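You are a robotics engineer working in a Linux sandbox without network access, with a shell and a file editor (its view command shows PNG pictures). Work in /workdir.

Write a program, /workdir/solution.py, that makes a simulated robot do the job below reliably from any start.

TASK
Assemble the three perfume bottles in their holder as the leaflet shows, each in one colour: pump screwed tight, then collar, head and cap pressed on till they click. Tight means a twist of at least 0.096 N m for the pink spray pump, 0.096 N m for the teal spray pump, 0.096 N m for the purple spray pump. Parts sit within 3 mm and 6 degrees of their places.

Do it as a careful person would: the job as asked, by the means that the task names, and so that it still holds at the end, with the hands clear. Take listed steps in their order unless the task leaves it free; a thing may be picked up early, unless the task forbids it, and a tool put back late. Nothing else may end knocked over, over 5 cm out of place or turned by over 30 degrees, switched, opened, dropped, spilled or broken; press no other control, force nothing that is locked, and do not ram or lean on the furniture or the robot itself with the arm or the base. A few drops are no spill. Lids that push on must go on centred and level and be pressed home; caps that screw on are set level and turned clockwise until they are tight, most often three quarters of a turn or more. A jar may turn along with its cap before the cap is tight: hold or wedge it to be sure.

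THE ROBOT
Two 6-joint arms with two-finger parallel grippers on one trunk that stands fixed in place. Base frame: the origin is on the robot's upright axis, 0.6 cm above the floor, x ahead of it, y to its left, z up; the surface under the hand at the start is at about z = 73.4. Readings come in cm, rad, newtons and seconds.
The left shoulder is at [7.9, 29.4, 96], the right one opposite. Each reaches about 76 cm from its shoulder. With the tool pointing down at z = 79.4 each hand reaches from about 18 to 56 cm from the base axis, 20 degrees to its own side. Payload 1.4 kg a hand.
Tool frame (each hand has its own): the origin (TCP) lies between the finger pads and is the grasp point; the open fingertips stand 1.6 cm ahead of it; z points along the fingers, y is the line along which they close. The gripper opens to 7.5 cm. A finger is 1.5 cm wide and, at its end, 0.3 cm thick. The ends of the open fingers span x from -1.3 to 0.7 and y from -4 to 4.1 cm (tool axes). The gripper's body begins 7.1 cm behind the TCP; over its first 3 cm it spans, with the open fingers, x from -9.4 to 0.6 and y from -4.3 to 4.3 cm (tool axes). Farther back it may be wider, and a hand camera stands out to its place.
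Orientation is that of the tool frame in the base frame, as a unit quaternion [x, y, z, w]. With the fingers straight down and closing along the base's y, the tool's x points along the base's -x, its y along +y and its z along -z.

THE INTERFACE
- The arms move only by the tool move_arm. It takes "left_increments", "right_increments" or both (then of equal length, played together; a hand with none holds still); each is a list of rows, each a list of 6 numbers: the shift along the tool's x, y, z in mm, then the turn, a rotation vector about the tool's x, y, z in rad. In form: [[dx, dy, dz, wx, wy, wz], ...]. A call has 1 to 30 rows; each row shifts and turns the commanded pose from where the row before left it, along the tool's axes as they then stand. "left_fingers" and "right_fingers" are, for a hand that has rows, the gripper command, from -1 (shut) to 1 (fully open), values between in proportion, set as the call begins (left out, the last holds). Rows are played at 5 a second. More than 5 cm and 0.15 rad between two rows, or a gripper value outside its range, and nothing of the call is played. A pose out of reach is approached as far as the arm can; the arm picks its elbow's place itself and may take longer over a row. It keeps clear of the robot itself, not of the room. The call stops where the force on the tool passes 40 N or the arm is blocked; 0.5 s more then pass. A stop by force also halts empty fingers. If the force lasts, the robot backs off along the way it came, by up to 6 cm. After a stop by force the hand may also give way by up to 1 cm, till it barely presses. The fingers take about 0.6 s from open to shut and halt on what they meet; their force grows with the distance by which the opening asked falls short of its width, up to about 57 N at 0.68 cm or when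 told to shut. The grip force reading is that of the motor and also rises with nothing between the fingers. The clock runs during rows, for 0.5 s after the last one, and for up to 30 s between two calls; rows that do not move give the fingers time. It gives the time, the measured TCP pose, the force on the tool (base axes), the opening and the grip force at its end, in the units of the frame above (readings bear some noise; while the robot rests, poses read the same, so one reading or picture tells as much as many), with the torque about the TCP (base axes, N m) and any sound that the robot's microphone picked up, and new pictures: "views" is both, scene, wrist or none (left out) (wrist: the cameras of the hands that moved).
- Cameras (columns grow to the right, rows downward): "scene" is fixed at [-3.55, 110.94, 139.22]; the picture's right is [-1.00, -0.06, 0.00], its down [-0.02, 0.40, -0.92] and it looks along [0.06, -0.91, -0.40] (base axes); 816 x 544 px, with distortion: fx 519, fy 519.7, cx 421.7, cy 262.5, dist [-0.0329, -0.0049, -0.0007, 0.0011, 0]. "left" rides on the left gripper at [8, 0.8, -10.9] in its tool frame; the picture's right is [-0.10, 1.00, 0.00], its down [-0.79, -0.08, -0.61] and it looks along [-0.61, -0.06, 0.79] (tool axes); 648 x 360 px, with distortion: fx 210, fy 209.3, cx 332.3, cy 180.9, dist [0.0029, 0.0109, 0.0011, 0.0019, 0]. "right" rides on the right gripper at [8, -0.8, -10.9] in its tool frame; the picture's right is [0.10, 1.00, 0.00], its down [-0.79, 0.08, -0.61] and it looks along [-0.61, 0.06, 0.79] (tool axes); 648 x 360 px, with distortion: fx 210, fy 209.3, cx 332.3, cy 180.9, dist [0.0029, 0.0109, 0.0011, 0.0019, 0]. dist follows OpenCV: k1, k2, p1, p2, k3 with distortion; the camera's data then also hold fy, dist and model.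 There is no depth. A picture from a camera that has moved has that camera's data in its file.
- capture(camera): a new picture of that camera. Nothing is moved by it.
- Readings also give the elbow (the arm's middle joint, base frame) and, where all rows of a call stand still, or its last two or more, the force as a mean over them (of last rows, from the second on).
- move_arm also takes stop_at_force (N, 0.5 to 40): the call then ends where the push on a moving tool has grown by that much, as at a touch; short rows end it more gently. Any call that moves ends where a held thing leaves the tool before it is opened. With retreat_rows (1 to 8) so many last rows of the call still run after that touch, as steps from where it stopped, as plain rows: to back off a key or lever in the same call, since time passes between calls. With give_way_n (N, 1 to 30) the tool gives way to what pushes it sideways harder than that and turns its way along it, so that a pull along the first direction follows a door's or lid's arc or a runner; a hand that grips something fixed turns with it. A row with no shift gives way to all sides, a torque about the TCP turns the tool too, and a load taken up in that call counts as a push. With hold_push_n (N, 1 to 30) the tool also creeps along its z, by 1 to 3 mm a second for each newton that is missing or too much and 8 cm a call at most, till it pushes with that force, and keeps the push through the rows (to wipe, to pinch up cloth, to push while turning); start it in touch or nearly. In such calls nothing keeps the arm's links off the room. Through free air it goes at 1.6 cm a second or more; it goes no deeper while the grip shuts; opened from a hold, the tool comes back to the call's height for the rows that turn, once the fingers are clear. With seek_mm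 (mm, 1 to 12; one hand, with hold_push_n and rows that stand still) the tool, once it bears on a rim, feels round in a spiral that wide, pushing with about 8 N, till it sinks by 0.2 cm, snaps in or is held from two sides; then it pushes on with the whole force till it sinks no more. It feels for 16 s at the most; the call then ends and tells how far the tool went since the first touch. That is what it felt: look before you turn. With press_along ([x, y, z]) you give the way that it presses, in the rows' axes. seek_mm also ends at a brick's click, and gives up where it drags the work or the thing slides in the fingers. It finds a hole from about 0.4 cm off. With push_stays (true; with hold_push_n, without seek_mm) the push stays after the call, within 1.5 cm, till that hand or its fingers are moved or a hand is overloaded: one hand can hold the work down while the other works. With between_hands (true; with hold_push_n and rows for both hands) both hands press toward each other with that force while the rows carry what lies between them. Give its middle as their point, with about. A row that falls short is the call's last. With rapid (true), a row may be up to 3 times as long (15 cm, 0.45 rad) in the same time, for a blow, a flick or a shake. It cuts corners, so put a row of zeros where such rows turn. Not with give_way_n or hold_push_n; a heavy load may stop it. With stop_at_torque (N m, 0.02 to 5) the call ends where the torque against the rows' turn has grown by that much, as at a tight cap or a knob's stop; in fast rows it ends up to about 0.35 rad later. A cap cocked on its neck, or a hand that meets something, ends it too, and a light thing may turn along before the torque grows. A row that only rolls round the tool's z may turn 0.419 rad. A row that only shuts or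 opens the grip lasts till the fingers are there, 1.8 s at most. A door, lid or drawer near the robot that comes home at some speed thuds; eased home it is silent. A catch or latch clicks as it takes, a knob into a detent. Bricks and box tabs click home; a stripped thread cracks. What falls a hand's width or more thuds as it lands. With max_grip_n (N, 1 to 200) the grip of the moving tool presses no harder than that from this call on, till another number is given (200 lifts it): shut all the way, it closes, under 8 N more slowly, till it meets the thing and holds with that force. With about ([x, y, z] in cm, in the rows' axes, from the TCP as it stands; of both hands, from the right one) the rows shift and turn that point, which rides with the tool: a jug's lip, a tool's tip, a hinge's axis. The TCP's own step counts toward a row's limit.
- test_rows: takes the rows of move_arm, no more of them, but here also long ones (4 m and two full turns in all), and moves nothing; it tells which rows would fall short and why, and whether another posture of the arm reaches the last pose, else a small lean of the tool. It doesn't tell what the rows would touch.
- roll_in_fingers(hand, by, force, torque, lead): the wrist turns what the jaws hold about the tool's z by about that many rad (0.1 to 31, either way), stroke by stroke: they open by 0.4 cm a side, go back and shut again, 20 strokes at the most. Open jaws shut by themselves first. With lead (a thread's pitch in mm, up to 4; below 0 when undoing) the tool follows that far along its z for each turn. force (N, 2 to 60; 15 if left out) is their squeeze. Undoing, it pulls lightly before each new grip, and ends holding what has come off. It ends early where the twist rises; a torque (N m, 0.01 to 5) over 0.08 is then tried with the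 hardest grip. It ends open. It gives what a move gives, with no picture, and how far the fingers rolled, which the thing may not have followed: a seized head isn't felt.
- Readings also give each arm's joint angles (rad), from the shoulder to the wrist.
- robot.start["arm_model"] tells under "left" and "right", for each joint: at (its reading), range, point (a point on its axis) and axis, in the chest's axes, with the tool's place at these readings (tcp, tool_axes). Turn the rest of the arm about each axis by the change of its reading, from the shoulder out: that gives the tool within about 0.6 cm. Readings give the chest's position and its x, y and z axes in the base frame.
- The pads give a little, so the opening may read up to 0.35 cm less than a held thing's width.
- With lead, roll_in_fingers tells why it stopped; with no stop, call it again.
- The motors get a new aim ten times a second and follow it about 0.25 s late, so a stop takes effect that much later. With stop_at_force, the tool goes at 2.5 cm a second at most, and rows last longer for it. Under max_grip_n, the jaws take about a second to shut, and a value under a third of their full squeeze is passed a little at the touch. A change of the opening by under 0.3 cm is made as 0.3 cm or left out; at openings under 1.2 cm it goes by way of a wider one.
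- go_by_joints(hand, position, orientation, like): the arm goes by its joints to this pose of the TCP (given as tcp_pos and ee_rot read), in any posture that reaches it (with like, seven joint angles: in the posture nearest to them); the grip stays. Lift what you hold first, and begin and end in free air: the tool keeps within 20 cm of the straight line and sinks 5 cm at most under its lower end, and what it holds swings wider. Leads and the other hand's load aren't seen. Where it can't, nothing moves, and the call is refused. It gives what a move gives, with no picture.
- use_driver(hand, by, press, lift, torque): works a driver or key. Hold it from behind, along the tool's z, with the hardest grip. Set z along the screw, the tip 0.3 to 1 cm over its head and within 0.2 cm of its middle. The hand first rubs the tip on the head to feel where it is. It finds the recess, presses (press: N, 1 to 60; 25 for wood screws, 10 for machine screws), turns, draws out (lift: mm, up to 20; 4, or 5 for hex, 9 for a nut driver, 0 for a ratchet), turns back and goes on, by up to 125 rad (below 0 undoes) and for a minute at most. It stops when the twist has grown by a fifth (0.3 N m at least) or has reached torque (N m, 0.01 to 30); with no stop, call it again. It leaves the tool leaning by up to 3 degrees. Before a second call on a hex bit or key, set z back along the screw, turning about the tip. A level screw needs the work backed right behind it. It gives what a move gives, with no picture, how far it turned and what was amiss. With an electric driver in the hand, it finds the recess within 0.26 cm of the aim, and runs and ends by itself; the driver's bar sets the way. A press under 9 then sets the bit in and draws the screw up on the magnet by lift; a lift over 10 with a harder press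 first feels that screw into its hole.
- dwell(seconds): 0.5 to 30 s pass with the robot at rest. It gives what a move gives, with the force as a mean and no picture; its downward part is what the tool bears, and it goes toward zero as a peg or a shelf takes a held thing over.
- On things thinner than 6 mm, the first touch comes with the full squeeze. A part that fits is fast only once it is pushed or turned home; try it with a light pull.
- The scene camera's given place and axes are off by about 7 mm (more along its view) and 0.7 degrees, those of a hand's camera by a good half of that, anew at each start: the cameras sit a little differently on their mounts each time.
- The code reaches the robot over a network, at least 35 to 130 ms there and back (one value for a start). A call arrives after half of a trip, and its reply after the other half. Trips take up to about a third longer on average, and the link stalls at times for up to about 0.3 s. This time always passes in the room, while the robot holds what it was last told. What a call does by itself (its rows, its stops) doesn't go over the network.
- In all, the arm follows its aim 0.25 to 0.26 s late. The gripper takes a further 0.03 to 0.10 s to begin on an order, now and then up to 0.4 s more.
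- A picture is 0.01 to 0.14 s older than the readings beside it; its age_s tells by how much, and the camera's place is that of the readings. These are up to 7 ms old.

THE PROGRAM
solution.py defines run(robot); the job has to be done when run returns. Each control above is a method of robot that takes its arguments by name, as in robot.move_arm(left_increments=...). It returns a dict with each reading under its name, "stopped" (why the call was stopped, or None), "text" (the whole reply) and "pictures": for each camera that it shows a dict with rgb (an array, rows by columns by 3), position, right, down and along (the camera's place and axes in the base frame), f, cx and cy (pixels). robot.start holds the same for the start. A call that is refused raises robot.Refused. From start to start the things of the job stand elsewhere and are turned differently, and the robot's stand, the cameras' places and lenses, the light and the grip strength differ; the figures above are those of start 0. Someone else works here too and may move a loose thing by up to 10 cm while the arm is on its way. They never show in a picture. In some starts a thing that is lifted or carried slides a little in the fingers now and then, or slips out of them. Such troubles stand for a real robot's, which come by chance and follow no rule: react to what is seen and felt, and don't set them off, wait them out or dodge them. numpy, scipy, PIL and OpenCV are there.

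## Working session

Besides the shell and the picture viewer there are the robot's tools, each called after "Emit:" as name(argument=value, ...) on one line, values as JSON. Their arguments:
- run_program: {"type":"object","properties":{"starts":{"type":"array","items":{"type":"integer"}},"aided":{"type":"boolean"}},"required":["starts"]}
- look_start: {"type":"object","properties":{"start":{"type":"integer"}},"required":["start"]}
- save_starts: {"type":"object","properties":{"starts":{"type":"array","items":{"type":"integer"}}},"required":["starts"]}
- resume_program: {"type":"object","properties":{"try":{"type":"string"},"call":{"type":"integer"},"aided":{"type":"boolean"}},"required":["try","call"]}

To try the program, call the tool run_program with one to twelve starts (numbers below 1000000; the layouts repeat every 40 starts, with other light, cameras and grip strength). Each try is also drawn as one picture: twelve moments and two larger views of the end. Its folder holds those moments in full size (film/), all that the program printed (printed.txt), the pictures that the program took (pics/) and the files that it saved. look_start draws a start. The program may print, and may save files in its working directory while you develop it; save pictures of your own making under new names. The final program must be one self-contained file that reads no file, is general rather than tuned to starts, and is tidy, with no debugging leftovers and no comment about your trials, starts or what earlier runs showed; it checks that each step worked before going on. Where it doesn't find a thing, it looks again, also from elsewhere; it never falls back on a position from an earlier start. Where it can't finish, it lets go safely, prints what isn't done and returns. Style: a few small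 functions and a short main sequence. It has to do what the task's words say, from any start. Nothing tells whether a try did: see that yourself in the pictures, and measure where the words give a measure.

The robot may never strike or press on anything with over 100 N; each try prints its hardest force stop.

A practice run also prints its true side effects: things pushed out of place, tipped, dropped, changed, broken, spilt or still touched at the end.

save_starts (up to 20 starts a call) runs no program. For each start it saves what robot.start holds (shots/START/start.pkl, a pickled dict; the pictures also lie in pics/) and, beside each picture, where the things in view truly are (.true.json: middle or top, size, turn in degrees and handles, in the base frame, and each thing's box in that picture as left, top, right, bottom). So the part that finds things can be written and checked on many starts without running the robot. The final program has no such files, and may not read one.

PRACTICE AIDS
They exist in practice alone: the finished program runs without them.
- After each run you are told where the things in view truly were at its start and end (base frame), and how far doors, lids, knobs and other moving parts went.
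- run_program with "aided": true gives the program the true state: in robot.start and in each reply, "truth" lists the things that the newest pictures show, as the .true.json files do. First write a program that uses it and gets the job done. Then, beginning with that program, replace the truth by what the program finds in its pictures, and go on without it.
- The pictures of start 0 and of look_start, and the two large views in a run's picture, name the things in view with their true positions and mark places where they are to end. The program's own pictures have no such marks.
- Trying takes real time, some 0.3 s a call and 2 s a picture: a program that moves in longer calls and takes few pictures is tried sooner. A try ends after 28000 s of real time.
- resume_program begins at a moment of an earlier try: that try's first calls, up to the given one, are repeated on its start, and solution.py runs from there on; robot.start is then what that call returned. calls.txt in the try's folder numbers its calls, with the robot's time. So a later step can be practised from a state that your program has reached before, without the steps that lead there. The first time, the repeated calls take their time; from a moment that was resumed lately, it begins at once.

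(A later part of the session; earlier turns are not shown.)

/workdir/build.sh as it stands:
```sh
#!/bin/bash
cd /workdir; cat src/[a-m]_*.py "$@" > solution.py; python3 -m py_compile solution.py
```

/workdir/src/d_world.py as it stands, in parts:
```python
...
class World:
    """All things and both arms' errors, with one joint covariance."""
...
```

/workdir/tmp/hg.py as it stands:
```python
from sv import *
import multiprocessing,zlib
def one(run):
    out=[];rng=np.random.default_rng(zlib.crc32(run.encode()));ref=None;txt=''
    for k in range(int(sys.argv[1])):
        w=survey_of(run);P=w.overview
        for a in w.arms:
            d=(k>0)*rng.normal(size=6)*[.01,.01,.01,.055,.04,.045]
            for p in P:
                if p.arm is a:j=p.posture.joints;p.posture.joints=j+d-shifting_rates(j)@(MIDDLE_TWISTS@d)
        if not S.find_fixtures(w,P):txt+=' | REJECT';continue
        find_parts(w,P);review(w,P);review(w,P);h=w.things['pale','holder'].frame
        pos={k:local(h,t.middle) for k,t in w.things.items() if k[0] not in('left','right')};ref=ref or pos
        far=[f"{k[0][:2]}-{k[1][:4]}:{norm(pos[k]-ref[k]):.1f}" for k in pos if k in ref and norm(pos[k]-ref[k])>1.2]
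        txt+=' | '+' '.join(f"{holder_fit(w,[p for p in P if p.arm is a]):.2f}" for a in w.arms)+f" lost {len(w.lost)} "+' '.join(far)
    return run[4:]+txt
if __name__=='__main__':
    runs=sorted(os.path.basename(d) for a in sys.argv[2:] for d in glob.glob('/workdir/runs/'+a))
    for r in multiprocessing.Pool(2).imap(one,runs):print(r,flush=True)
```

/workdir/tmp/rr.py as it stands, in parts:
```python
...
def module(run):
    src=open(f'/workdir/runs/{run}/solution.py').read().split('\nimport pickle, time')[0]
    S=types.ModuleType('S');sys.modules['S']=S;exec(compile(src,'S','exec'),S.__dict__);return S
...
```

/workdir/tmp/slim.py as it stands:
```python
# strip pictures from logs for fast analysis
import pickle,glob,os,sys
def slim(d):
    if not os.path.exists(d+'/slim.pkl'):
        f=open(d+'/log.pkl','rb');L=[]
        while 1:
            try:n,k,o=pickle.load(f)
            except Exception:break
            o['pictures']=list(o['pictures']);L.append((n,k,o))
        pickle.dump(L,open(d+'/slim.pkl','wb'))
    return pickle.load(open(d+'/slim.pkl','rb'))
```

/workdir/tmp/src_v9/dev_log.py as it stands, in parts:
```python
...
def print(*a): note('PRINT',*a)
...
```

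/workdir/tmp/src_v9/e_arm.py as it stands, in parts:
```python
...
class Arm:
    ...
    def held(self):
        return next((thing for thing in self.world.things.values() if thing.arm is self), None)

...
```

View /workdir/tmp/a.png

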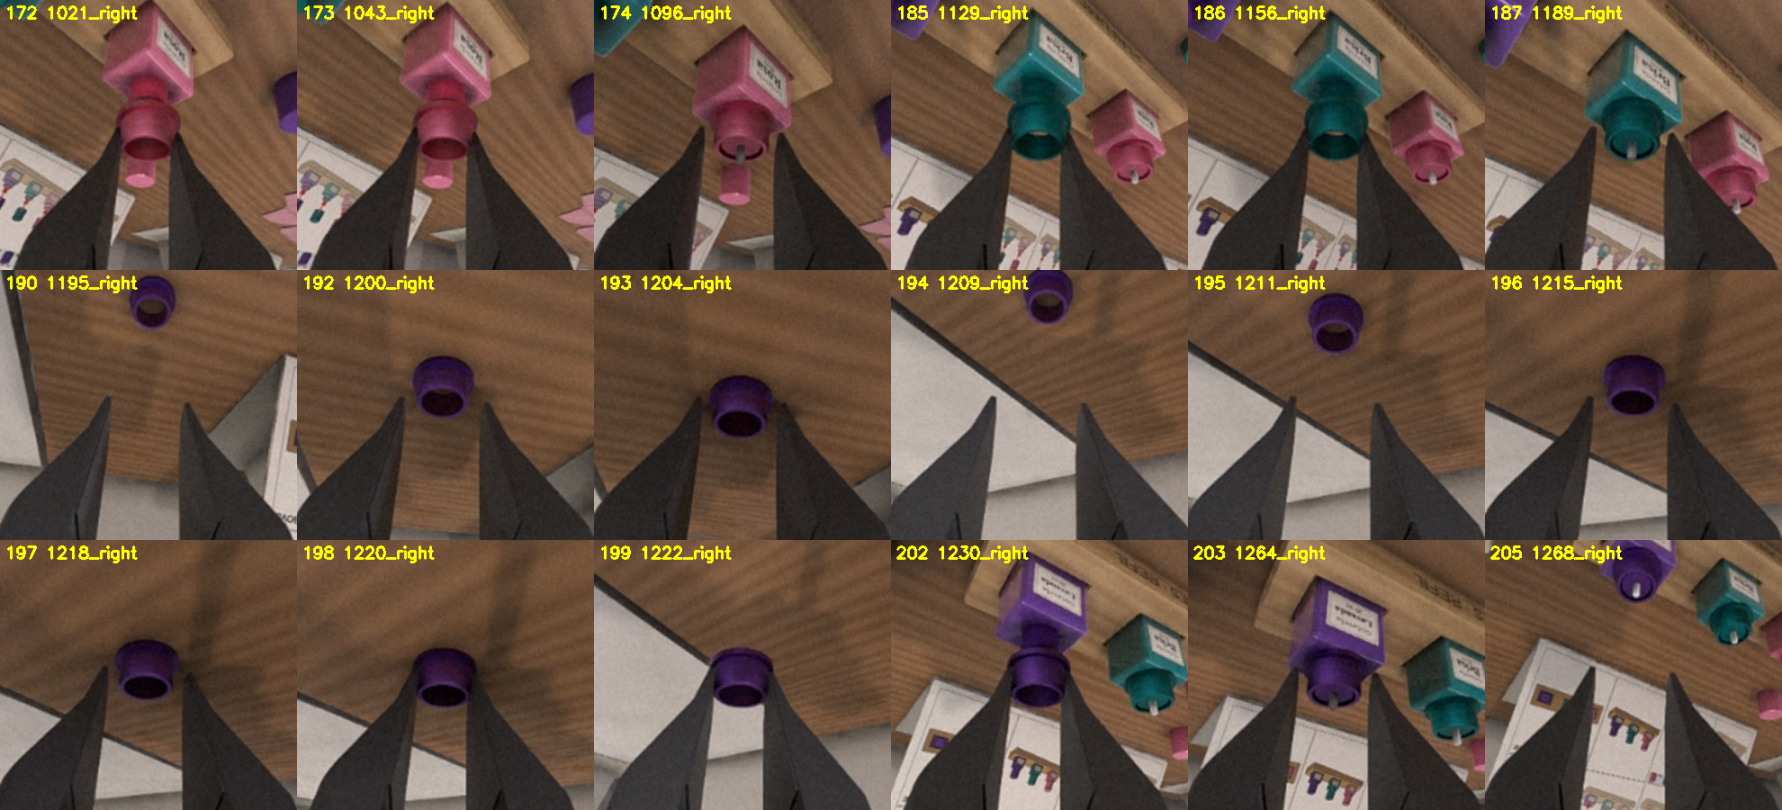

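```bash
cd /workdir/tmp; export OMP_NUM_THREADS=1; cat mkres.py; cat > ms.py <<'E'
# how often would the "bottle is there" check fire in good runs?
import sys,glob,os,multiprocessing;from rr import *
def one(run):
    S=module(run);R=Rob(run);out=[];S.print=lambda *a:0;ch=S.check_hold;ob=S.World.matches;last={}
    def matches(w,*a):
        for m,s in ob(w,*a):last[m.thing]=m;yield m,s
    S.World.matches=matches
    def check_hold(w,a):
        last.clear();r=ch(w,a);fn=sys._getframe(1).f_code.co_name;b=w.things.get((a.held.colour,'bottle'))
        if a.held.kind!='bottle' and (fn=='insert' or fn=='carry' and sys._getframe(2).f_code.co_name=='advance'):
            m=last.get(b);out.append((fn=='insert',b.misses,*((m.plain,m.filled,m.share) if m else (-1,-1,-1)),R.n))
        return r
    S.check_hold=check_hold;go(S,R);return run,np.array(out,float)
if __name__=='__main__':
    for r,o in multiprocessing.Pool(2,maxtasksperchild=1).imap(one,sorted(os.path.basename(d) for a in sys.argv[1:] for d in glob.glob('/workdir/runs/'+a))):
        print(r,'misses',o[o[:,1]>0,-1],*[f"| n {len(x)} plain {np.mean(x[:,2]>0):.2f} filled {x[:,3].min():.2f} share {x[:,4].min():.2f}" for x in (o[o[:,0]==0],o[o[:,0]==1])],flush=True)
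E
while pgrep -f hg.py >/dev/null; do sleep 5; done; tail -7 hg.txt
```

```text
# mkres.py RUN CALL [test.py]: build a solution that resumes with the saved model
import sys,pickle,base64,zlib,subprocess
sys.path[:0]=['/workdir/tmp','/workdir']
from slim import slim
subprocess.run('/workdir/build.sh')
from solution import *
run,call='/workdir/runs/'+sys.argv[1],int(sys.argv[2])
f=open(run+'/saves.pkl','rb')
try:
    while 1:
        n,x=pickle.load(f)
        if n<=call:d=x
except EOFError:pass
L=slim(run);rd=lambda o,s:pose(o[s+'_tcp_pos'],Rotation.from_quat(o[s+'_ee_rot']).as_matrix())
C={s:rd(L[0][2],s) for s in('left','right')};T={}
for _,k,o in L[1:call+1]:
    s='left' if 'left_increments' in k else 'right';T.update({t['name']:t for t in o.get('truth') or []})
    for r in k[s+'_increments']:C[s]=C[s]@nudge(pose(),np.array(r)/[10,10,10,1,1,1])
    if o['stopped'] or 'out of reach' in o['text']:C[s]=rd(o,s)
for a in d['arms']:a['reply']=None;a['command']=C[a['side']]
d['side']=s;d['truth']=T
open('/workdir/tmp/dev_res.py','w').write(f'''
import base64,zlib
D=pickle.loads(zlib.decompress(base64.b64decode({base64.b64encode(zlib.compress(pickle.dumps(d)))!r})))
def restore(robot):
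    w=World.__new__(World);w.covariance=D['cov'];w.overview=[];w.arms=[];robot.truth=D['truth']|robot.truth
    for x in D['arms']:
        a=Arm.__new__(Arm);vars(a).update(x);a.robot=robot;a.world=w;a.posture=Posture(x['pj'],x['pl']);w.arms.append(a)
    A={{a.side:a for a in w.arms}};w.slots={{A.get(k,k):v for k,v in D['slots'].items()}}
    def pr(v):p=Prism.__new__(Prism);vars(p).update(v);return p
    def th(x):t=Thing(x['kind'],x['colour']);vars(t).update(x);t.arm=A.get(x['arm']);t.prisms=list(map(pr,x['prisms']));t.rods=list(map(pr,x['rods']));return t
    w.things,w.lost=({{(x['colour'],x['kind']):th(x) for x in D[k]}} for k in('things','lost'))
    for a in w.arms:a.read(robot.start);a.clicks=0
    return w,A[D['side']]
_votes=votes
def votes(pictures,points,colour):return _votes(pictures,points,colour) if pictures else np.ones(points.shape[:-1])
def _run(robot):test(*restore(robot))
def test(w,arm):
    fetch_early(w) if not any(is_seated(w,t) for t in w.things.values() if t.kind=='bottle') else 0
    assemble(w);withdraw_hands(w);print(steps_left(w))
'''+(open(sys.argv[3]).read() if sys.argv[3:] else ''))
subprocess.run(['/workdir/build.sh','src/dev_log.py','tmp/dev_res.py'])
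start262364 | 0.92 0.92 lost 0  | 0.92 0.87 lost 0 
start467149 | 0.95 0.96 lost 0  | 0.93 0.96 lost 0 
start498331 | 0.97 0.95 lost 0  | 0.97 0.95 lost 0 
start731363 | 0.92 0.95 lost 0  | 0.91 0.92 lost 0 
start771043 | 0.91 0.96 lost 0  | 0.91 0.96 lost 0 
start899174 | 0.90 0.95 lost 0  | 0.90 0.95 lost 0 
start93351 | 0.94 0.96 lost 0  | 0.94 0.95 lost 0 
```

```bash
cd /workdir/tmp; export OMP_NUM_THREADS=1; python3 ms.py '037_*' > ms.txt 2>&1; cat ms.txt
```

```text
037_start100 misses [] | n 12 plain 0.33 filled 0.73 share 0.42 | n 12 plain 0.25 filled -1.00 share -1.00
037_start40 misses [] | n 12 plain 0.00 filled 0.67 share 0.61 | n 12 plain 0.33 filled 0.65 share 0.00
037_start41 misses [] | n 12 plain 0.17 filled 0.72 share 0.66 | n 12 plain 0.25 filled 0.63 share 0.59
037_start45 misses [] | n 12 plain 0.67 filled 0.64 share 0.58 | n 12 plain 0.42 filled 0.52 share 0.44
037_start63 misses [] | n 12 plain 0.17 filled 0.61 share 0.47 | n 12 plain 0.58 filled -1.00 share -1.00
037_start66 misses [] | n 12 plain 0.08 filled 0.55 share 0.00 | n 12 plain 0.17 filled 0.37 share 0.00
037_start69 misses [] | n 12 plain 0.17 filled -1.00 share -1.00 | n 12 plain 0.33 filled 0.02 share 0.00
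037_start92 misses [] | n 12 plain 0.50 filled 0.73 share 0.32 | n 12 plain 0.50 filled 0.65 share 0.13
037_start96 misses [] | n 12 plain 0.58 filled 0.62 share 0.00 | n 12 plain 0.42 filled 0.65 share 0.00
037_start97 misses [] | n 12 plain 0.67 filled 0.67 share 0.58 | n 12 plain 0.42 filled 0.52 share 0.47
```

```bash
cd /workdir/tmp; for i in $(seq 110); do pgrep -f "python3 ms.py" | grep -v $$ >/dev/null && [ $(wc -l < ms.txt) -lt 10 ] || break; sleep 5; done; cat ms.txt; grep -E "ADVANCE|lower|press" ../runs/037_start100/notes.txt | tail -28 | cut -c1-70
```

```text
037_start100 misses [] | n 12 plain 0.33 filled 0.73 share 0.42 | n 12 plain 0.25 filled -1.00 share -1.00
037_start40 misses [] | n 12 plain 0.00 filled 0.67 share 0.61 | n 12 plain 0.33 filled 0.65 share 0.00
037_start41 misses [] | n 12 plain 0.17 filled 0.72 share 0.66 | n 12 plain 0.25 filled 0.63 share 0.59
037_start45 misses [] | n 12 plain 0.67 filled 0.64 share 0.58 | n 12 plain 0.42 filled 0.52 share 0.44
037_start63 misses [] | n 12 plain 0.17 filled 0.61 share 0.47 | n 12 plain 0.58 filled -1.00 share -1.00
037_start66 misses [] | n 12 plain 0.08 filled 0.55 share 0.00 | n 12 plain 0.17 filled 0.37 share 0.00
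037_start69 misses [] | n 12 plain 0.17 filled -1.00 share -1.00 | n 12 plain 0.33 filled 0.02 share 0.00
037_start92 misses [] | n 12 plain 0.50 filled 0.73 share 0.32 | n 12 plain 0.50 filled 0.65 share 0.13
037_start96 misses [] | n 12 plain 0.58 filled 0.62 share 0.00 | n 12 plain 0.42 filled 0.65 share 0.00
037_start97 misses [] | n 12 plain 0.67 filled 0.67 share 0.58 | n 12 plain 0.42 filled 0.52 share 0.47
[796] ADVANCE purple pump [ 33.89 -24.4    7.11] up 1.00 cpu 90
[894] ADVANCE pink collar [ 27.02 -18.58   0.84] up 1.00 cpu 93
[952]   lower 0.5 -0.4 -0.0 
[955]   press True 21 2.59 
[961] ADVANCE teal collar [ 27.47 -25.95   0.81] up 1.00 cpu 97
[1010]   lower 0.8 0.2 5.4 
[1016]   press True 21 2.55 
[1022] ADVANCE purple collar [ 34.82 -41.33   0.83] up 1.00 cpu 101
[1074]   lower 0.0 0.3 0.2 
[1078]   press True 21 2.55 
[1084] ADVANCE pink head [ 24.85 -36.26   0.65] up 1.00 cpu 104
[1123]   lower 0.2 -0.0 1.0 
[1130]   press True 21 1.29 
[1136] ADVANCE teal head [ 46.22 -42.27   0.63] up 1.00 cpu 107
[1171]   lower 1.0 0.1 0.8 
[1179]   press True 21 1.29 
[1185] ADVANCE purple head [ 26.07 -12.96   0.61] up 1.00 cpu 109
[1219]   lower 0.0 0.2 -0.0 
[1226]   press True 21 1.29 
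[1232] ADVANCE pink cap [49.16 16.03  1.78] up 1.00 cpu 113
[1286]   lower -0.1 -0.6 -1.1 
[1293]   press True 21 3.18 
[1299] ADVANCE teal cap [18.74  2.69  1.78] up 1.00 cpu 116
[1347]   lower 0.8 0.1 -0.6 
[1352]   press True 21 3.15 
[1358] ADVANCE purple cap [47.08  5.42  1.77] up 1.00 cpu 119
[1398]   lower 0.5 0.1 -0.8 
[1404]   press True 21 3.18 
```

```bash
cd /workdir && ls && wc -l src/* && cat src/h_handle.py
```

```text
__pycache__
build.sh
pics
runs
shots
solution.py
src
start0
tmp
   155 src/a_geom.py
   128 src/b_things.py
   283 src/c_vision.py
   146 src/d_world.py
    83 src/dev_log.py
   227 src/e_arm.py
   282 src/f_find.py
   235 src/g_plan.py
   317 src/h_handle.py
   186 src/i_job.py
  2042 total


# ---------------------------------------------------------------- handling

GRIP_FORCE, SCREW_GRIP, PRESS_GRIP, USUAL_PUSH, MOST_PUSH = 25, 30, 40, 21, 29  # N
TIGHT = 0.096 + 0.05  # N m: the twist that is asked for, and what the wrist's friction adds to its reading
STROKE_STEP = np.pi / 18
THREAD = 6 * np.pi  # rad from where a pump rests loosely to where it is tight
NUDGED = np.array([0.15, 0.15, 0.02, 0.005, 0.005, 0.04])  # doubt about a part that the jaws have just met or left
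CARRIED = np.array([0.015, 0.003, 0.015, 0.001, 0.004, 0.001])  # the same, in the hand's axes, for one in the jaws
SLID = np.array([0.2, 0.01, 0.2, 0.005, 0.005, 0.005])  # and for one that has slid in them
# Heights above its seat at which a part can catch on a rim, and the steps in which to feel for the opening.
RIMS = {"bottle": [(1.55, 0.13)], "pump": [(4.7, 0.3), (1.45, 0.12)], "collar": [(1.45, 0.08)],
        "head": [(0.2, 0.12)], "cap": [(1.25, 0.1)]}
FEELERS = np.array([[0, 0], [-1, 0], [1, 0], [0, 0.6], [0, -0.6], [-2, 0], [2, 0], [0, 0], [1, 0.8], [-1, -0.8],
                    [1, -0.8], [-1, 0.8], [3, 0], [-3, 0]])  # along and across the camera's view


def pocket(world, colour):
    offset = [0, POCKET_STEP * (1 - COLOURS.index(colour)), POCKET_FLOOR]
    return world.things["pale", "holder"].frame @ pose(offset, rot(Z * np.pi / 2))


def seat(world, thing):
    """The place where a part comes to rest before it is screwed or pressed home."""
    if thing.kind == "bottle":
        return pocket(world, thing.colour)
    return pose(apply(world.things[thing.colour, "bottle"].frame, SEATS[thing.kind][0] * Z))


def is_seated(world, thing):
    off, margin = inv(seat(world, thing)) @ thing.frame, 1.0 if thing.kind == "pump" else 0.4
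    return norm(off[:2, 3]) < margin and -1.2 < off[2, 3] < margin and off[2, 2] > 0.99


def track(world, arm, thing, deviations):
    """Look at a part and, if it fits badly, try whether it has moved farther. Tells whether it is there."""
    world.doubt(str(thing), deviations)
    shares = arm.look()
    for factor in (1, 2.5) if thing in shares else ():
        shares = world.refit(arm.picture, shares, [thing], str(thing), factor * (SLID if thing.arm else 0.4 * LYING))
    return shares.get(thing, 1) > 0.25


def reach(world, arm, thing, grip):
    """Bring the open jaws down round a part."""
    def above(height):
        return raised(thing.frame @ grip, height)

    def check(doubt, ends_in_view=True):
        if not track(world, arm, thing, doubt * STANDING):
            world.lose(thing)
            raise Trouble(f"the {thing} isn't where it was")
        if ends_in_view and thing.tumbled and is_reversed(world, arm.picture, thing):
            world.add(end_for_end(thing), 0.2 * STANDING)
            raise Trouble(f"the {thing} lies the other way round")
        let_rest(world, thing)

    arm.tried.append(above(0))
    travel(world, arm, above(HOVER))
    check(0.1)
    if not np.isfinite(rate(world, arm, above(0), width(thing, grip) + 0.2, own_parts(world, thing), [0.2])):
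        raise Trouble(f"there is less room round the {thing} than it seemed")
    arm.slide(above(4.5), 2, opening=opening_for(thing, grip))
    check(0.03)
    arm.settle(above(3.5), 0.15)
    arm.slide(above(0.7))
    check(0.01, ends_in_view=False)
    arm.settle(above(0), 0.1)
    if norm(gap(arm.hand, above(0))[:3]) > 0.7:
        raise Trouble(f"the {arm.side} hand doesn't get to the {thing}")
    arm.look()


def own_parts(world, thing):
    """The things that the hand may come close to when it has this part."""
    return [thing, world.things.get((thing.colour, "bottle"))] if thing.arm or thing.frame[2, 3] > 5 else [thing]


def shut(arm, size, force):
    arm.play([arm.command] * 7, opening=0, max_grip_n=force)
    if not max(size - 0.55, 0.04) < arm.opening < size + 0.18:
        raise Trouble(f"the {arm.side} jaws shut to {arm.opening} cm on something {size:.1f} cm wide")


def centre(world, thing):
    """The jaws hold a part in their middle and square to them."""
    axes = thing.place[:3, :3]
    across = axes @ axes[1].round() if thing.kind == "bottle" else unit(Y - axes[1, 2] * axes[:, 2])
    thing.place = pose(axes=rot(np.cross(across, Y))) @ thing.place
    thing.place[1, 3] = 0
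    world.fade(world.slots[str(thing)][1::2], 0)
    world.doubt(str(thing), [0, 0.03, 0, 0.01, 0, 0.01])


def grasp(world, arm, thing, grip):
    reach(world, arm, thing, grip)
    thing.handled, thing.turned = True, 0
    shut(arm, width(thing, grip), GRIP_FORCE)
    world.doubt(str(thing), NUDGED)
    arm.look()
    world.hand_over(thing, arm)
    centre(world, thing)
    arm.least_opening, arm.clicks = max(arm.opening - 0.6, arm.opening / 2), 0


def check_hold(world, arm):
    return track(world, arm, arm.held, CARRIED)


def pick(world, arm, thing, grip):
    grasp(world, arm, thing, grip)
    arm.slide(raised(arm.hand, HOVER), 2)
    check_hold(world, arm)


def rate_places(world, arm, place):
    """The scores of the hand poses that bring the held part to a place, and these poses."""
    thing = arm.held
    hands = place @ symmetries(thing) @ inv(thing.place)
    return rate(world, arm, hands, arm.opening + JAW_ROOM, own_parts(world, thing), (0.4, 2, 5, HOVER - 1)), hands


def carry(world, arm, place):
    """Take the held part to above a place. Gives the turn about its own axis that suits the arm."""
    thing, (scores, hands) = arm.held, rate_places(world, arm, place)
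    if not np.isfinite(scores.max()):
        raise Trouble(f"the {thing} can't be set down as it is held")
    arm.tried.append(hands[scores.argmax()])
    travel(world, arm, shifted(arm.tried[-1], HOVER * Z))
    check_hold(world, arm)
    return symmetries(thing)[scores.argmax()]


def lower(arm, goal, rim, depth):
    """Creep down toward a pose, keeping to its line till the rim is passed, until the part rests or is deep enough."""
    def lag():
        return arm.reading[2, 3] - arm.command[2, 3]

    first_lag = free_lag = lag()
    arm.slack, most_force = arm.aim() - arm.posture.joints, max(arm.force[2], 0) + 5
    for _ in range(80):
        off = gap(arm.hand, goal)
        over = -off[2] - rim
        if over > 0.15:
            free_lag = min(lag(), first_lag + 0.9)
        if -off[2] < depth or lag() - free_lag > (0.6 if over > -0.45 else 1.0) or arm.force[2] > most_force:
            break
        astray = norm(off[:2]) > 0.05 and -0.2 < over < 0.3 and lag() - free_lag < 0.3
        twist = off * np.r_[[0.6 * (over > -0.45)] * 2, 0, [0.3] * 3] - np.r_[(0.03 if astray else 0.15) * Z, 0, 0, 0]
        arm.drive([arm.aim() + arm.change_to(nudge(arm.hand, twist))])
    return arm.hand[2, 3] - goal[2, 3]


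def wiggle(arm):
    """Twist the held part to and fro, so that it slips off an edge that it rests on."""
    axis, turns = pose(arm.held.middle), pose(axes=rot(np.outer(0.11 * np.sin(np.arange(1, 9) * np.pi / 4), Z)))
    arm.drive([arm.aim() + arm.change_to(hand) for hand in axis @ turns @ inv(axis) @ arm.hand])


def press(arm, force):
    """Push the held part down, harder and harder. Tells whether it has clicked."""
    goal = arm.hand
    arm.play([arm.command] * 2, opening=0, max_grip_n=PRESS_GRIP)
    for _ in range(force // 2):
        off = gap(arm.hand, goal)
        if arm.clicks or arm.force[2] > force or off[2] > 2.2:
            break
        straighten = arm.change_to(nudge(arm.hand, off * [0.5, 0.5, 0, 0.5, 0.5, 0.5]))
        arm.drive([arm.aim() + straighten + arm.strain(3)] * 2)
    arm.relax()
    return arm.clicks > 0


def sticks(world, arm):
    """Lift the held part a little, and tell whether its bottle comes along."""
    bottle, low = world.things[arm.held.colour, "bottle"], arm.hand
    foot = bottle.frame[2, 3]
    arm.settle(shifted(low, 0.8 * Z), 0.15)
    track(world, arm, bottle, [0.1, 0.1, 0.5, 0.02, 0.02, 0.02])
    lifted = bottle.frame[2, 3] > foot + 0.3
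    if lifted:
        lower(arm, low, 0, -1)
        track(world, arm, bottle, [0.1, 0.1, 0.5, 0.02, 0.02, 0.02])
    return lifted


def press_home(world, arm):
    """Press the held part on. Where it sticks half way, let it right itself, grip it anew and press harder."""
    thing = arm.held
    thing.presses += 1
    force = USUAL_PUSH if thing.presses % 4 else MOST_PUSH
    if not press(arm, force) and sticks(world, arm):
        for _ in range(3):
            arm.play([arm.command] * 3, opening=arm.opening + JAW_ROOM)
            shut(arm, arm.opening - JAW_ROOM, GRIP_FORCE)
            if press(arm, MOST_PUSH):
                return True
        world.hand_over(thing, None)
        raise Trouble(f"the {thing} sticks but doesn't click")
    if force == MOST_PUSH and not arm.clicks:
        raise Trouble(f"the {thing} doesn't go on as it is held")
    return arm.clicks > 0


def insert(world, arm, spin):
    """Lower the held part onto its seat, feeling for the opening where it catches; press it home if it clicks."""
    thing = arm.held

    def goal(height, aside=(0, 0)):
        across = arm.hand[:3, 1]
        shift = height * Z + aside[0] * np.cross(across, Z) + aside[1] * across
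        return shifted(seat(world, thing) @ spin @ inv(thing.place), shift)

    def enter(rim, aside):
        arm.settle(goal(rim + 0.7, aside), 0.1)
        check_hold(world, arm)
        arm.settle(goal(rim + 0.45, aside), 0.08)
        passed = rim - (1.3 if rim > 2 else 0.7)
        height = lower(arm, goal(0, aside), rim, passed if rim > 2 else -1)
        if thing.kind in KINDS[2:] and height < 0.9:
            if height > 0.3:
                wiggle(arm)
            return press_home(world, arm)
        if height > passed or rim < 2:
            arm.relax()
        if thing.kind == "bottle" and 0.42 < height < passed:
            raise Trouble(f"the {thing} hangs askew")
        return height < passed

    arm.slide(goal(5.8 if thing.kind == "pump" else 3.8), 2)
    if not check_hold(world, arm) and thing.kind != "head":  # the fingers hide most of a head
        raise Trouble(f"the {thing} has shifted in the jaws")
    for rim, step in RIMS[thing.kind]:
        arm.slide(goal(rim + 0.9), 0.5)
        if not any(enter(rim, step * feeler) for feeler in FEELERS):
            raise Trouble(f"the {thing} doesn't go home")


def withdraw(world, arm, thing):
    """Open the jaws and rise."""
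    arm.play([arm.command] * 3, opening=arm.opening + 2 * JAW_ROOM)
    track(world, arm, thing, NUDGED + [0, 0, 0.1, 0, 0, 0])
    arm.slide(shifted(arm.hand, 4 * Z), 1.5)
    track(world, arm, thing, 0.3 * NUDGED)
    arm.slide(shifted(arm.hand, (HOVER - 4) * Z), 2.5)
    if not track(world, arm, thing, 0.3 * NUDGED):
        world.lose(thing)


def put_down(world, arm, place):
    thing = arm.held
    goal = place @ carry(world, arm, place) @ inv(thing.place)
    arm.slide(shifted(goal, 1.2 * Z), 2)
    arm.look()
    height = lower(arm, goal, 0, -1)
    arm.relax()
    if height > 1.5:
        raise Trouble(f"the {thing} doesn't get down to the table")
    world.hand_over(thing, None)
    world.doubt(str(thing), 0.3 * LYING * [0, 0, 1, 1, 1, 0])
    let_rest(world, thing)
    withdraw(world, arm, thing)


def plan_strokes(world, pump):
    """The arm and the grips along the longest clockwise stroke that it can give a pump."""
    choices = shifted(grips(pump)[::-1, :len(TILTS)][:, np.abs(TILTS) < 1], 0.3 * Z)
    best, most = None, 0
    for arm in world.arms:
        scores = rate(world, arm, seat(world, pump) @ choices, 3.2, own_parts(world, pump), (-0.6, 2, 5, HOVER))
        for way, start in zip(*np.nonzero(np.isfinite(scores.T))):
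            order = (start + np.arange(16)) % len(choices)
            worst = np.minimum.accumulate(scores[order, way])
            worth = (worst + 3 * (-choices[0, way, 2, 2] - 1)) * np.sqrt(np.arange(16) + 1e-9)
            if worth.max() > most and worth.argmax() > 2:
                best, most = (arm, choices[order[:worth.argmax() + 1], way]), worth.max()
    if not best:
        raise Trouble(f"no arm can turn the {pump}")
    return best


def stroke(arm, pump, path):
    """Grip the pump, turn it, let go and turn back. Tells whether the twist showed it to be tight."""
    hands = pose(pump.frame[:3, 3]) @ path
    arm.settle(hands[0], 0.1)
    slack = arm.aim() - arm.exact_joints(arm.hand)
    joints = np.array([arm.exact_joints(hand) + slack for hand in hands])
    shut(arm, width(pump, path[0]), SCREW_GRIP)
    done, hard = 1, []
    while done < len(joints) and sum(hard[-4:]) < 3:
        steps = joints[done:done + (1 if any(hard[-2:]) else 4)]
        arm.drive(steps + arm.strain(2))
        hard.append(arm.moment[2] > TIGHT)
        done += len(steps)
        pump.turned += len(steps) * STROKE_STEP
    arm.play([arm.command] * 3, opening=arm.opening + 2 * JAW_ROOM)
    arm.drive(joints[:done][::-1])
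    return sum(hard[-4:]) >= 3


def screw(world, pump):
    """Turn a pump down its thread, stroke by stroke, till it is tight."""
    bottle = world.things[pump.colour, "bottle"]
    arm, path = plan_strokes(world, pump)
    pump.place = pose(pump.place[:3, 3])
    reach(world, arm, pump, path[0])
    while pump.turned < 2 * THREAD:
        tight = stroke(arm, pump, path)
        world.doubt(str(bottle), 0.3 * NUDGED * [1, 1, 0, 0, 0, 1])
        world.doubt(str(pump), [0.05, 0.05, 0.08, 0, 0, 0])
        world.constrain(pump, seat(world, pump), [0.02, 0.02, 9, 0.01, 0.01, 9], bottle)
        arm.look()
        if tight and (pump.turned > 0.9 * THREAD or local(bottle.frame, pump.frame[:3, 3])[2] < np.mean(SEATS["pump"])):
            world.fasten(pump)
            return withdraw(world, arm, bottle)
    raise Trouble(f"the {pump} doesn't get tight")
```

```bash
cd /workdir && cat src/i_job.py && cat src/d_world.py
```

```text
# ---------------------------------------------------------------- the job

def with_bottles(world):
    """The room with stand-ins for the finished bottles in the holder."""
    later = copy.copy(world)
    later.things = dict(world.things)
    for colour in COLOURS:
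        later.things[colour, "finished"] = Thing("bottle", colour, pocket(world, colour))
        later.things[colour, "finished"].join(Thing("cap", colour))
    return later


def loose_parts(world):
    return [thing for thing in world.things.values()
            if thing.kind in KINDS and not (thing.kind == "bottle" and is_seated(world, thing))]


def will_be_shut_in(world, thing):
    level(thing)
    return Holds(with_bottles(world), thing, thing.frame, loose_parts(world)).scores.max() < 2


def plan_move(world, thing, aside=False):
    """A part's next move, and whether that goes to its seat rather than to a better place on the table."""
    let_rest(world, thing)
    level(thing)
    frame = shifted(pocket(world, thing.colour), SEATS.get(thing.kind, [0])[0] * Z)
    source = Holds(world, thing, thing.frame, own_parts(world, thing))
    target = Holds(world, thing, frame, [world.things.get((thing.colour, "bottle"))], awkward=False)
    move = Move(world, source, target)
    if aside or move.score < 4:
        detour, score = plan_detour(with_bottles(world) if aside else world, thing, source, target)
        if aside or score > move.score:
            return detour, False
    return move if np.isfinite(move.score) else None, True


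def parts_near(world, thing, balls):
    """The other loose parts that come close to these balls, the nearest first."""
    gaps = {other: (other.distance(balls[..., :3]) - balls[..., 3]).min() for other in loose_parts(world)}
    return sorted((other for other in gaps if gaps[other] < 0.8 and other is not thing), key=gaps.get)


def blockers(world, thing, frame):
    """The loose parts that are where the hand would best hold a part at this place."""
    holds = Holds(world, thing, frame, loose_parts(world) + own_parts(world, thing.at(frame)))
    best = Move(world, holds, holds)
    hands = np.array([raised(frame @ best.grip, rise) for rise in (0, 2, 5)])
    return parts_near(world, thing, best.arm.balls(hands, opening_for(thing, best.grip))[0]) if best.score > -np.inf else []


def set_aside(world, things):
    """Take the first of these parts that can be gripped to a free place, or else one that is in their way."""
    for thing in things:
        move = plan_move(world, thing, aside=True)[0]
        if move:
            pick(world, move.arm, thing, move.grip)
            return put_down(world, move.arm, move.target)
        things += [other for other in blockers(world, thing, thing.frame) if other not in things]
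    raise Trouble("no hand can get at the part")


def advance(world, thing):
    """Do the next thing that brings a part nearer to being home."""
    place = seat(world, thing)
    if thing.kind == "pump" and is_seated(world, thing) and thing.turned < 2 * THREAD:
        return screw(world, thing)
    if in_the_way := parts_near(world, thing, as_balls(apply(place, thing.skin) + np.arange(3)[:, None, None] * Z)):
        return set_aside(world, in_the_way)
    move, to_seat = plan_move(world, thing)
    if not move:
        return set_aside(world, blockers(world, thing, thing.frame) + blockers(world, thing, place))
    pick(world, move.arm, thing, move.grip)
    if not to_seat:
        return put_down(world, move.arm, move.target)
    insert(world, move.arm, carry(world, move.arm, seat(world, thing)))
    world.hand_over(thing, None)
    if thing.kind in KINDS[2:]:
        world.fasten(thing)
        thing = world.things[thing.colour, "bottle"]
    else:
        world.doubt(str(thing), [0, 0, 0.1, 0.03, 0.03, 0])
        world.constrain(thing, upright(thing.frame, seat(world, thing)[2, 3]), [9, 9, 0.02, 0.002, 0.002, 9])
    withdraw(world, move.arm, thing)


def upright(frame, height):
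    return nudge(frame, np.r_[0, 0, height - frame[2, 3], np.cross(frame[:3, 2], Z)])


def steps_left(world):
    """The parts that are not home, in the leaflet's order."""
    return [(colour, kind) for kind in KINDS for colour in COLOURS if (colour, kind) in world.lost
            or (colour, kind) in world.things and not (kind == "bottle" and is_seated(world, world.things[colour, kind]))]


def free_hand(world, arm):
    """After a trouble: put down what the hand still holds, or let go of what it touches, and rise."""
    thing = arm.held
    if thing and thing.kind in KINDS[2:] and arm.clicks:
        world.fasten(thing)
    elif thing and arm.opening < arm.least_opening:
        world.lose(thing)
    if not arm.held:
        arm.play([arm.command] * 3, opening=max(arm.opening + 2 * JAW_ROOM * (arm.squeeze > 3), 2))
    if arm.hand[2, 3] < 15:
        arm.slide(shifted(arm.hand, min(HOVER, 16 - arm.hand[2, 3]) * Z), 1.5)
    if arm.held:
        track(world, arm, thing, 4 * CARRIED)
        put_down(world, arm, safe_place(world, arm, thing))


def safe_place(world, arm, thing):
    """A place on the table for the held part: at rest if may be, or else just as it hangs."""
    axes = thing.frame[:3, :3]
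    for rests, least in itertools.product((thing.rests(), [pose(-(thing.skin @ axes[2]).min() * Z, axes)]), (2, -np.inf)):
        for place in free_places(world, thing, rests):
            if rate_places(world, arm, place)[0].max() > least:
                return place
    raise Trouble(f"there is no place for the {thing}")


def attempt(world, step, work):
    """Clear up after earlier troubles; then look for the part or, if its place is known, work on it."""
    try:
        for arm in world.arms:
            if arm.held or arm.hand[2, 3] < HOVER or arm.squeeze > 3:
                free_hand(world, arm)
        for thing in [thing for thing in world.things.values() if thing.kind in KINDS and thing.misses > 3]:
            world.lose(thing)
        for needed in (step, (step[0], "bottle")):
            if needed in world.lost:
                return search(world, *needed)
        if step in world.things:
            work(world, world.things[step])
        for arm in world.arms:
            arm.tried.clear()
    except Trouble as trouble:
        print(f"Trying again, since {trouble}.")


def fetch_early(world):
    """Find the parts that haven't shown yet, and bring out those that the bottles would shut in."""
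    for kind, colour in itertools.product(KINDS, COLOURS):
        for _ in range(4):
            thing = world.things.get((colour, kind))
            if thing and (kind == "bottle" or not will_be_shut_in(world, thing)):
                break
            attempt(world, (colour, kind), lambda world, thing: set_aside(world, [thing]))


def assemble(world):
    """Work through the steps. Of the parts of one kind, the one that has had the fewest tries comes next."""
    tries = collections.Counter()
    while steps := [step for step in steps_left(world) if all(tries[step[0], kind] < 12 for kind in KINDS)]:
        step = min((step for step in steps if step[1] == steps[0][1]), key=lambda step: tries[step] // 3)
        if world.lost and step not in world.lost and not tries[step]:
            attempt(world, next(iter(world.lost)), None)
        else:
            attempt(world, step, advance)
        tries[step] += 1


def withdraw_hands(world):
    """End with empty hands, away from the work."""
    for arm in 2 * world.arms:
        try:
            free_hand(world, arm)
            park(world, arm)
        except Trouble as trouble:
            print(f"A hand isn't clear yet, since {trouble}.")


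def run(robot):
    world = World(robot)
    try:
        survey(world)
        fetch_early(world)
        assemble(world)
    except Trouble as trouble:
        print(f"Stopping, since {trouble}.")
    withdraw_hands(world)
    missing = [f"{colour} {kind}" for colour, kind in steps_left(world)]
    print("Not done: " + ", ".join(missing) if missing else "All three bottles are assembled.")

# ---------------------------------------------------------------- the model of the room

STANDING = np.array([1, 1, 0.01, 0.002, 0.002, 0.2])  # doubt about a thing that stands on the table
LYING = np.array([1, 1, 0.5, 0.15, 0.15, 0.15])


class World:
    """All things and both arms' errors, with one joint covariance."""

    def __init__(self, robot):
        self.covariance = np.zeros((0, 0))
        self.slots = {}
        self.things = {}
        self.lost = {(colour, kind): Thing(kind, colour) for kind in KINDS for colour in COLOURS}
        self.overview = []  # pictures of the whole table
        self.arms = [Arm(robot, side, self) for side in SHOULDERS]

    def doubt(self, owner, deviations, anew=False):
        """Add to the uncertainty of an arm or a thing, or set it anew."""
        if owner not in self.slots:
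            self.slots[owner] = len(self.covariance) + np.arange(len(deviations))
            self.covariance = np.pad(self.covariance, (0, len(deviations)))
        slot = self.slots[owner]
        if anew:
            self.fade(slot, 0)
        self.covariance[slot, slot] += np.square(deviations)

    def fade(self, slot, factor):
        self.covariance[slot] *= factor
        self.covariance[:, slot] *= factor

    def add(self, thing, deviations):
        self.things[thing.colour, thing.kind] = thing
        self.lost.pop((thing.colour, thing.kind), None)
        self.doubt(str(thing), deviations, anew=True)

    def lose(self, thing):
        self.lost[thing.colour, thing.kind] = self.things.pop((thing.colour, thing.kind)).at(thing.frame)

    def fasten(self, part):
        self.things[part.colour, "bottle"].join(self.things.pop((part.colour, part.kind)))

    def correct(self, step):
        for arm in self.arms:
            arm.correct(step[self.slots[arm]])
        for thing in self.things.values():
            thing.place = nudge(thing.place, step[self.slots[str(thing)]])

    def constrain(self, thing, frame, deviations, support=None):
        """Correct the model by knowing how a thing rests on the table or on another thing."""
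        slopes = self.thing_slopes(thing)
        if support:
            slopes -= lever(frame[:3, 3] - support.frame[:3, 3]) @ self.thing_slopes(support)
        spread = self.covariance @ slopes.T
        gain = spread @ inv(slopes @ spread + np.diag(np.square(deviations)))
        self.correct(gain @ gap(thing.frame, frame))
        self.covariance = self.covariance - gain @ spread.T

    def hand_slopes(self, arm, posture, point):
        """Twist of a point that rides with the hand, by all unknowns."""
        slopes = np.zeros((6, len(self.covariance)))
        slopes[:, self.slots[arm]] = lever(point - arm.true_hand(posture)[:3, 3]) @ arm.error_slopes(posture)
        return slopes

    def thing_slopes(self, thing):
        slopes, axes = np.zeros((6, len(self.covariance))), np.eye(3)
        if thing.arm:
            slopes, axes = self.hand_slopes(thing.arm, thing.arm.posture, thing.frame[:3, 3]), thing.arm.hand[:3, :3]
        slopes[:, self.slots[str(thing)]] = np.kron(np.eye(2), axes)
        return slopes

    def hand_over(self, thing, arm):
        """From now on the thing rides with this arm's hand or, given None, rests where it is."""
        slot, before = self.slots[str(thing)], self.thing_slopes(thing)
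        thing.place, thing.arm = inv(arm.hand) @ thing.frame if arm else thing.frame, arm
        after, change = self.thing_slopes(thing), np.eye(len(self.covariance))
        change[slot] += after[:, slot].T @ (before - after)
        self.covariance = change @ self.covariance @ change.T

    def outlines(self, picture):
        camera = picture.camera
        return [Outline(thing, picture, camera) for thing in self.things.values()]

    def matches(self, picture, covariance, widest, reach):
        """Each visible thing's match, with the slopes of its twist against the camera."""
        outlines = self.outlines(picture)
        camera_slopes = self.hand_slopes(picture.arm, picture.posture, np.zeros(3))
        for outline in outlines:
            outline.keep(outline.in_sight(outline.points, outlines))
            if len(outline.points) >= 10:
                slopes = self.thing_slopes(outline.thing) - lever(outline.thing.frame[:3, 3]) @ camera_slopes
                moves = outline.slopes(outline.points, outline.normals)
                spread = np.sqrt(np.max((moves @ (slopes @ covariance @ slopes.T) * moves).sum(1)) + 1e-6)
                yield Match(outline, outlines, min(3 * spread, widest), reach), slopes

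    def observe(self, picture):
        """Correct the model by a picture. Gives, for things in view, the share of outline that fits."""
        size = len(self.covariance)
        change, covariance, matches = np.zeros(size), self.covariance, []
        for widest, reach in ((24, 4), (12, 4), (0, 3), (0, 2), (0, 2)):
            matches = list(self.matches(picture, covariance, widest, reach))
            matrix, vector = np.zeros((size, size)), np.zeros(size)
            for match, slopes in matches:
                if match.found and (reach > 2 or match.share > 0.3):
                    matrix += slopes.T @ match.matrix @ slopes
                    vector += slopes.T @ match.vector
            covariance = np.linalg.solve(np.eye(size) + self.covariance @ matrix, self.covariance)
            step = covariance @ (vector + matrix @ change) - change
            change += step
            self.correct(step)
        self.covariance = (covariance + covariance.T) / 2
        for match, _ in matches:
            match.thing.misses = 0 if match.filled > 0.25 else match.thing.misses + match.plain
        return {match.thing: match.share for match, _ in matches}

    def refit(self, picture, shares, things, owner, deviations):
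        """Where things fit a picture badly, try with more doubt about an arm or a thing; undo that unless it helps."""
        def fit(shares):
            return np.mean([shares.get(thing, 0) for thing in things])

        if not things or fit(shares) > 0.3:
            return shares
        states, covariance = {each: vars(each).copy() for each in (*self.arms, *self.things.values())}, self.covariance.copy()
        self.doubt(owner, deviations)
        better = self.observe(picture)
        if fit(better) > fit(shares) + 0.25:
            return better
        self.covariance = covariance
        for each, state in states.items():
            vars(each).update(state)
        return shares

    def clearance(self, balls, skip=(), table=True):
        """Least distance of each set of balls (centre and radius) from the table and the things on it."""
        points, radii = balls[..., :3], balls[..., 3]
        room = (points[..., 2] - radii).min(-1) + (0 if table else np.inf)
        for thing in self.things.values():
            if thing not in skip and not thing.arm:
                size = 20 if thing.kind == "holder" or thing.kind == "block" else 30 if thing.kind == "leaflet" else 8
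                near = np.square(points - thing.middle).sum(-1) < np.square(size + radii)
                distances = np.full(radii.shape, np.inf)
                distances[near] = thing.distance(points[near]) - radii[near]
                room = np.minimum(room, distances.min(-1) - (0.7 if thing.kind == "leaflet" else 0))
        return room
```

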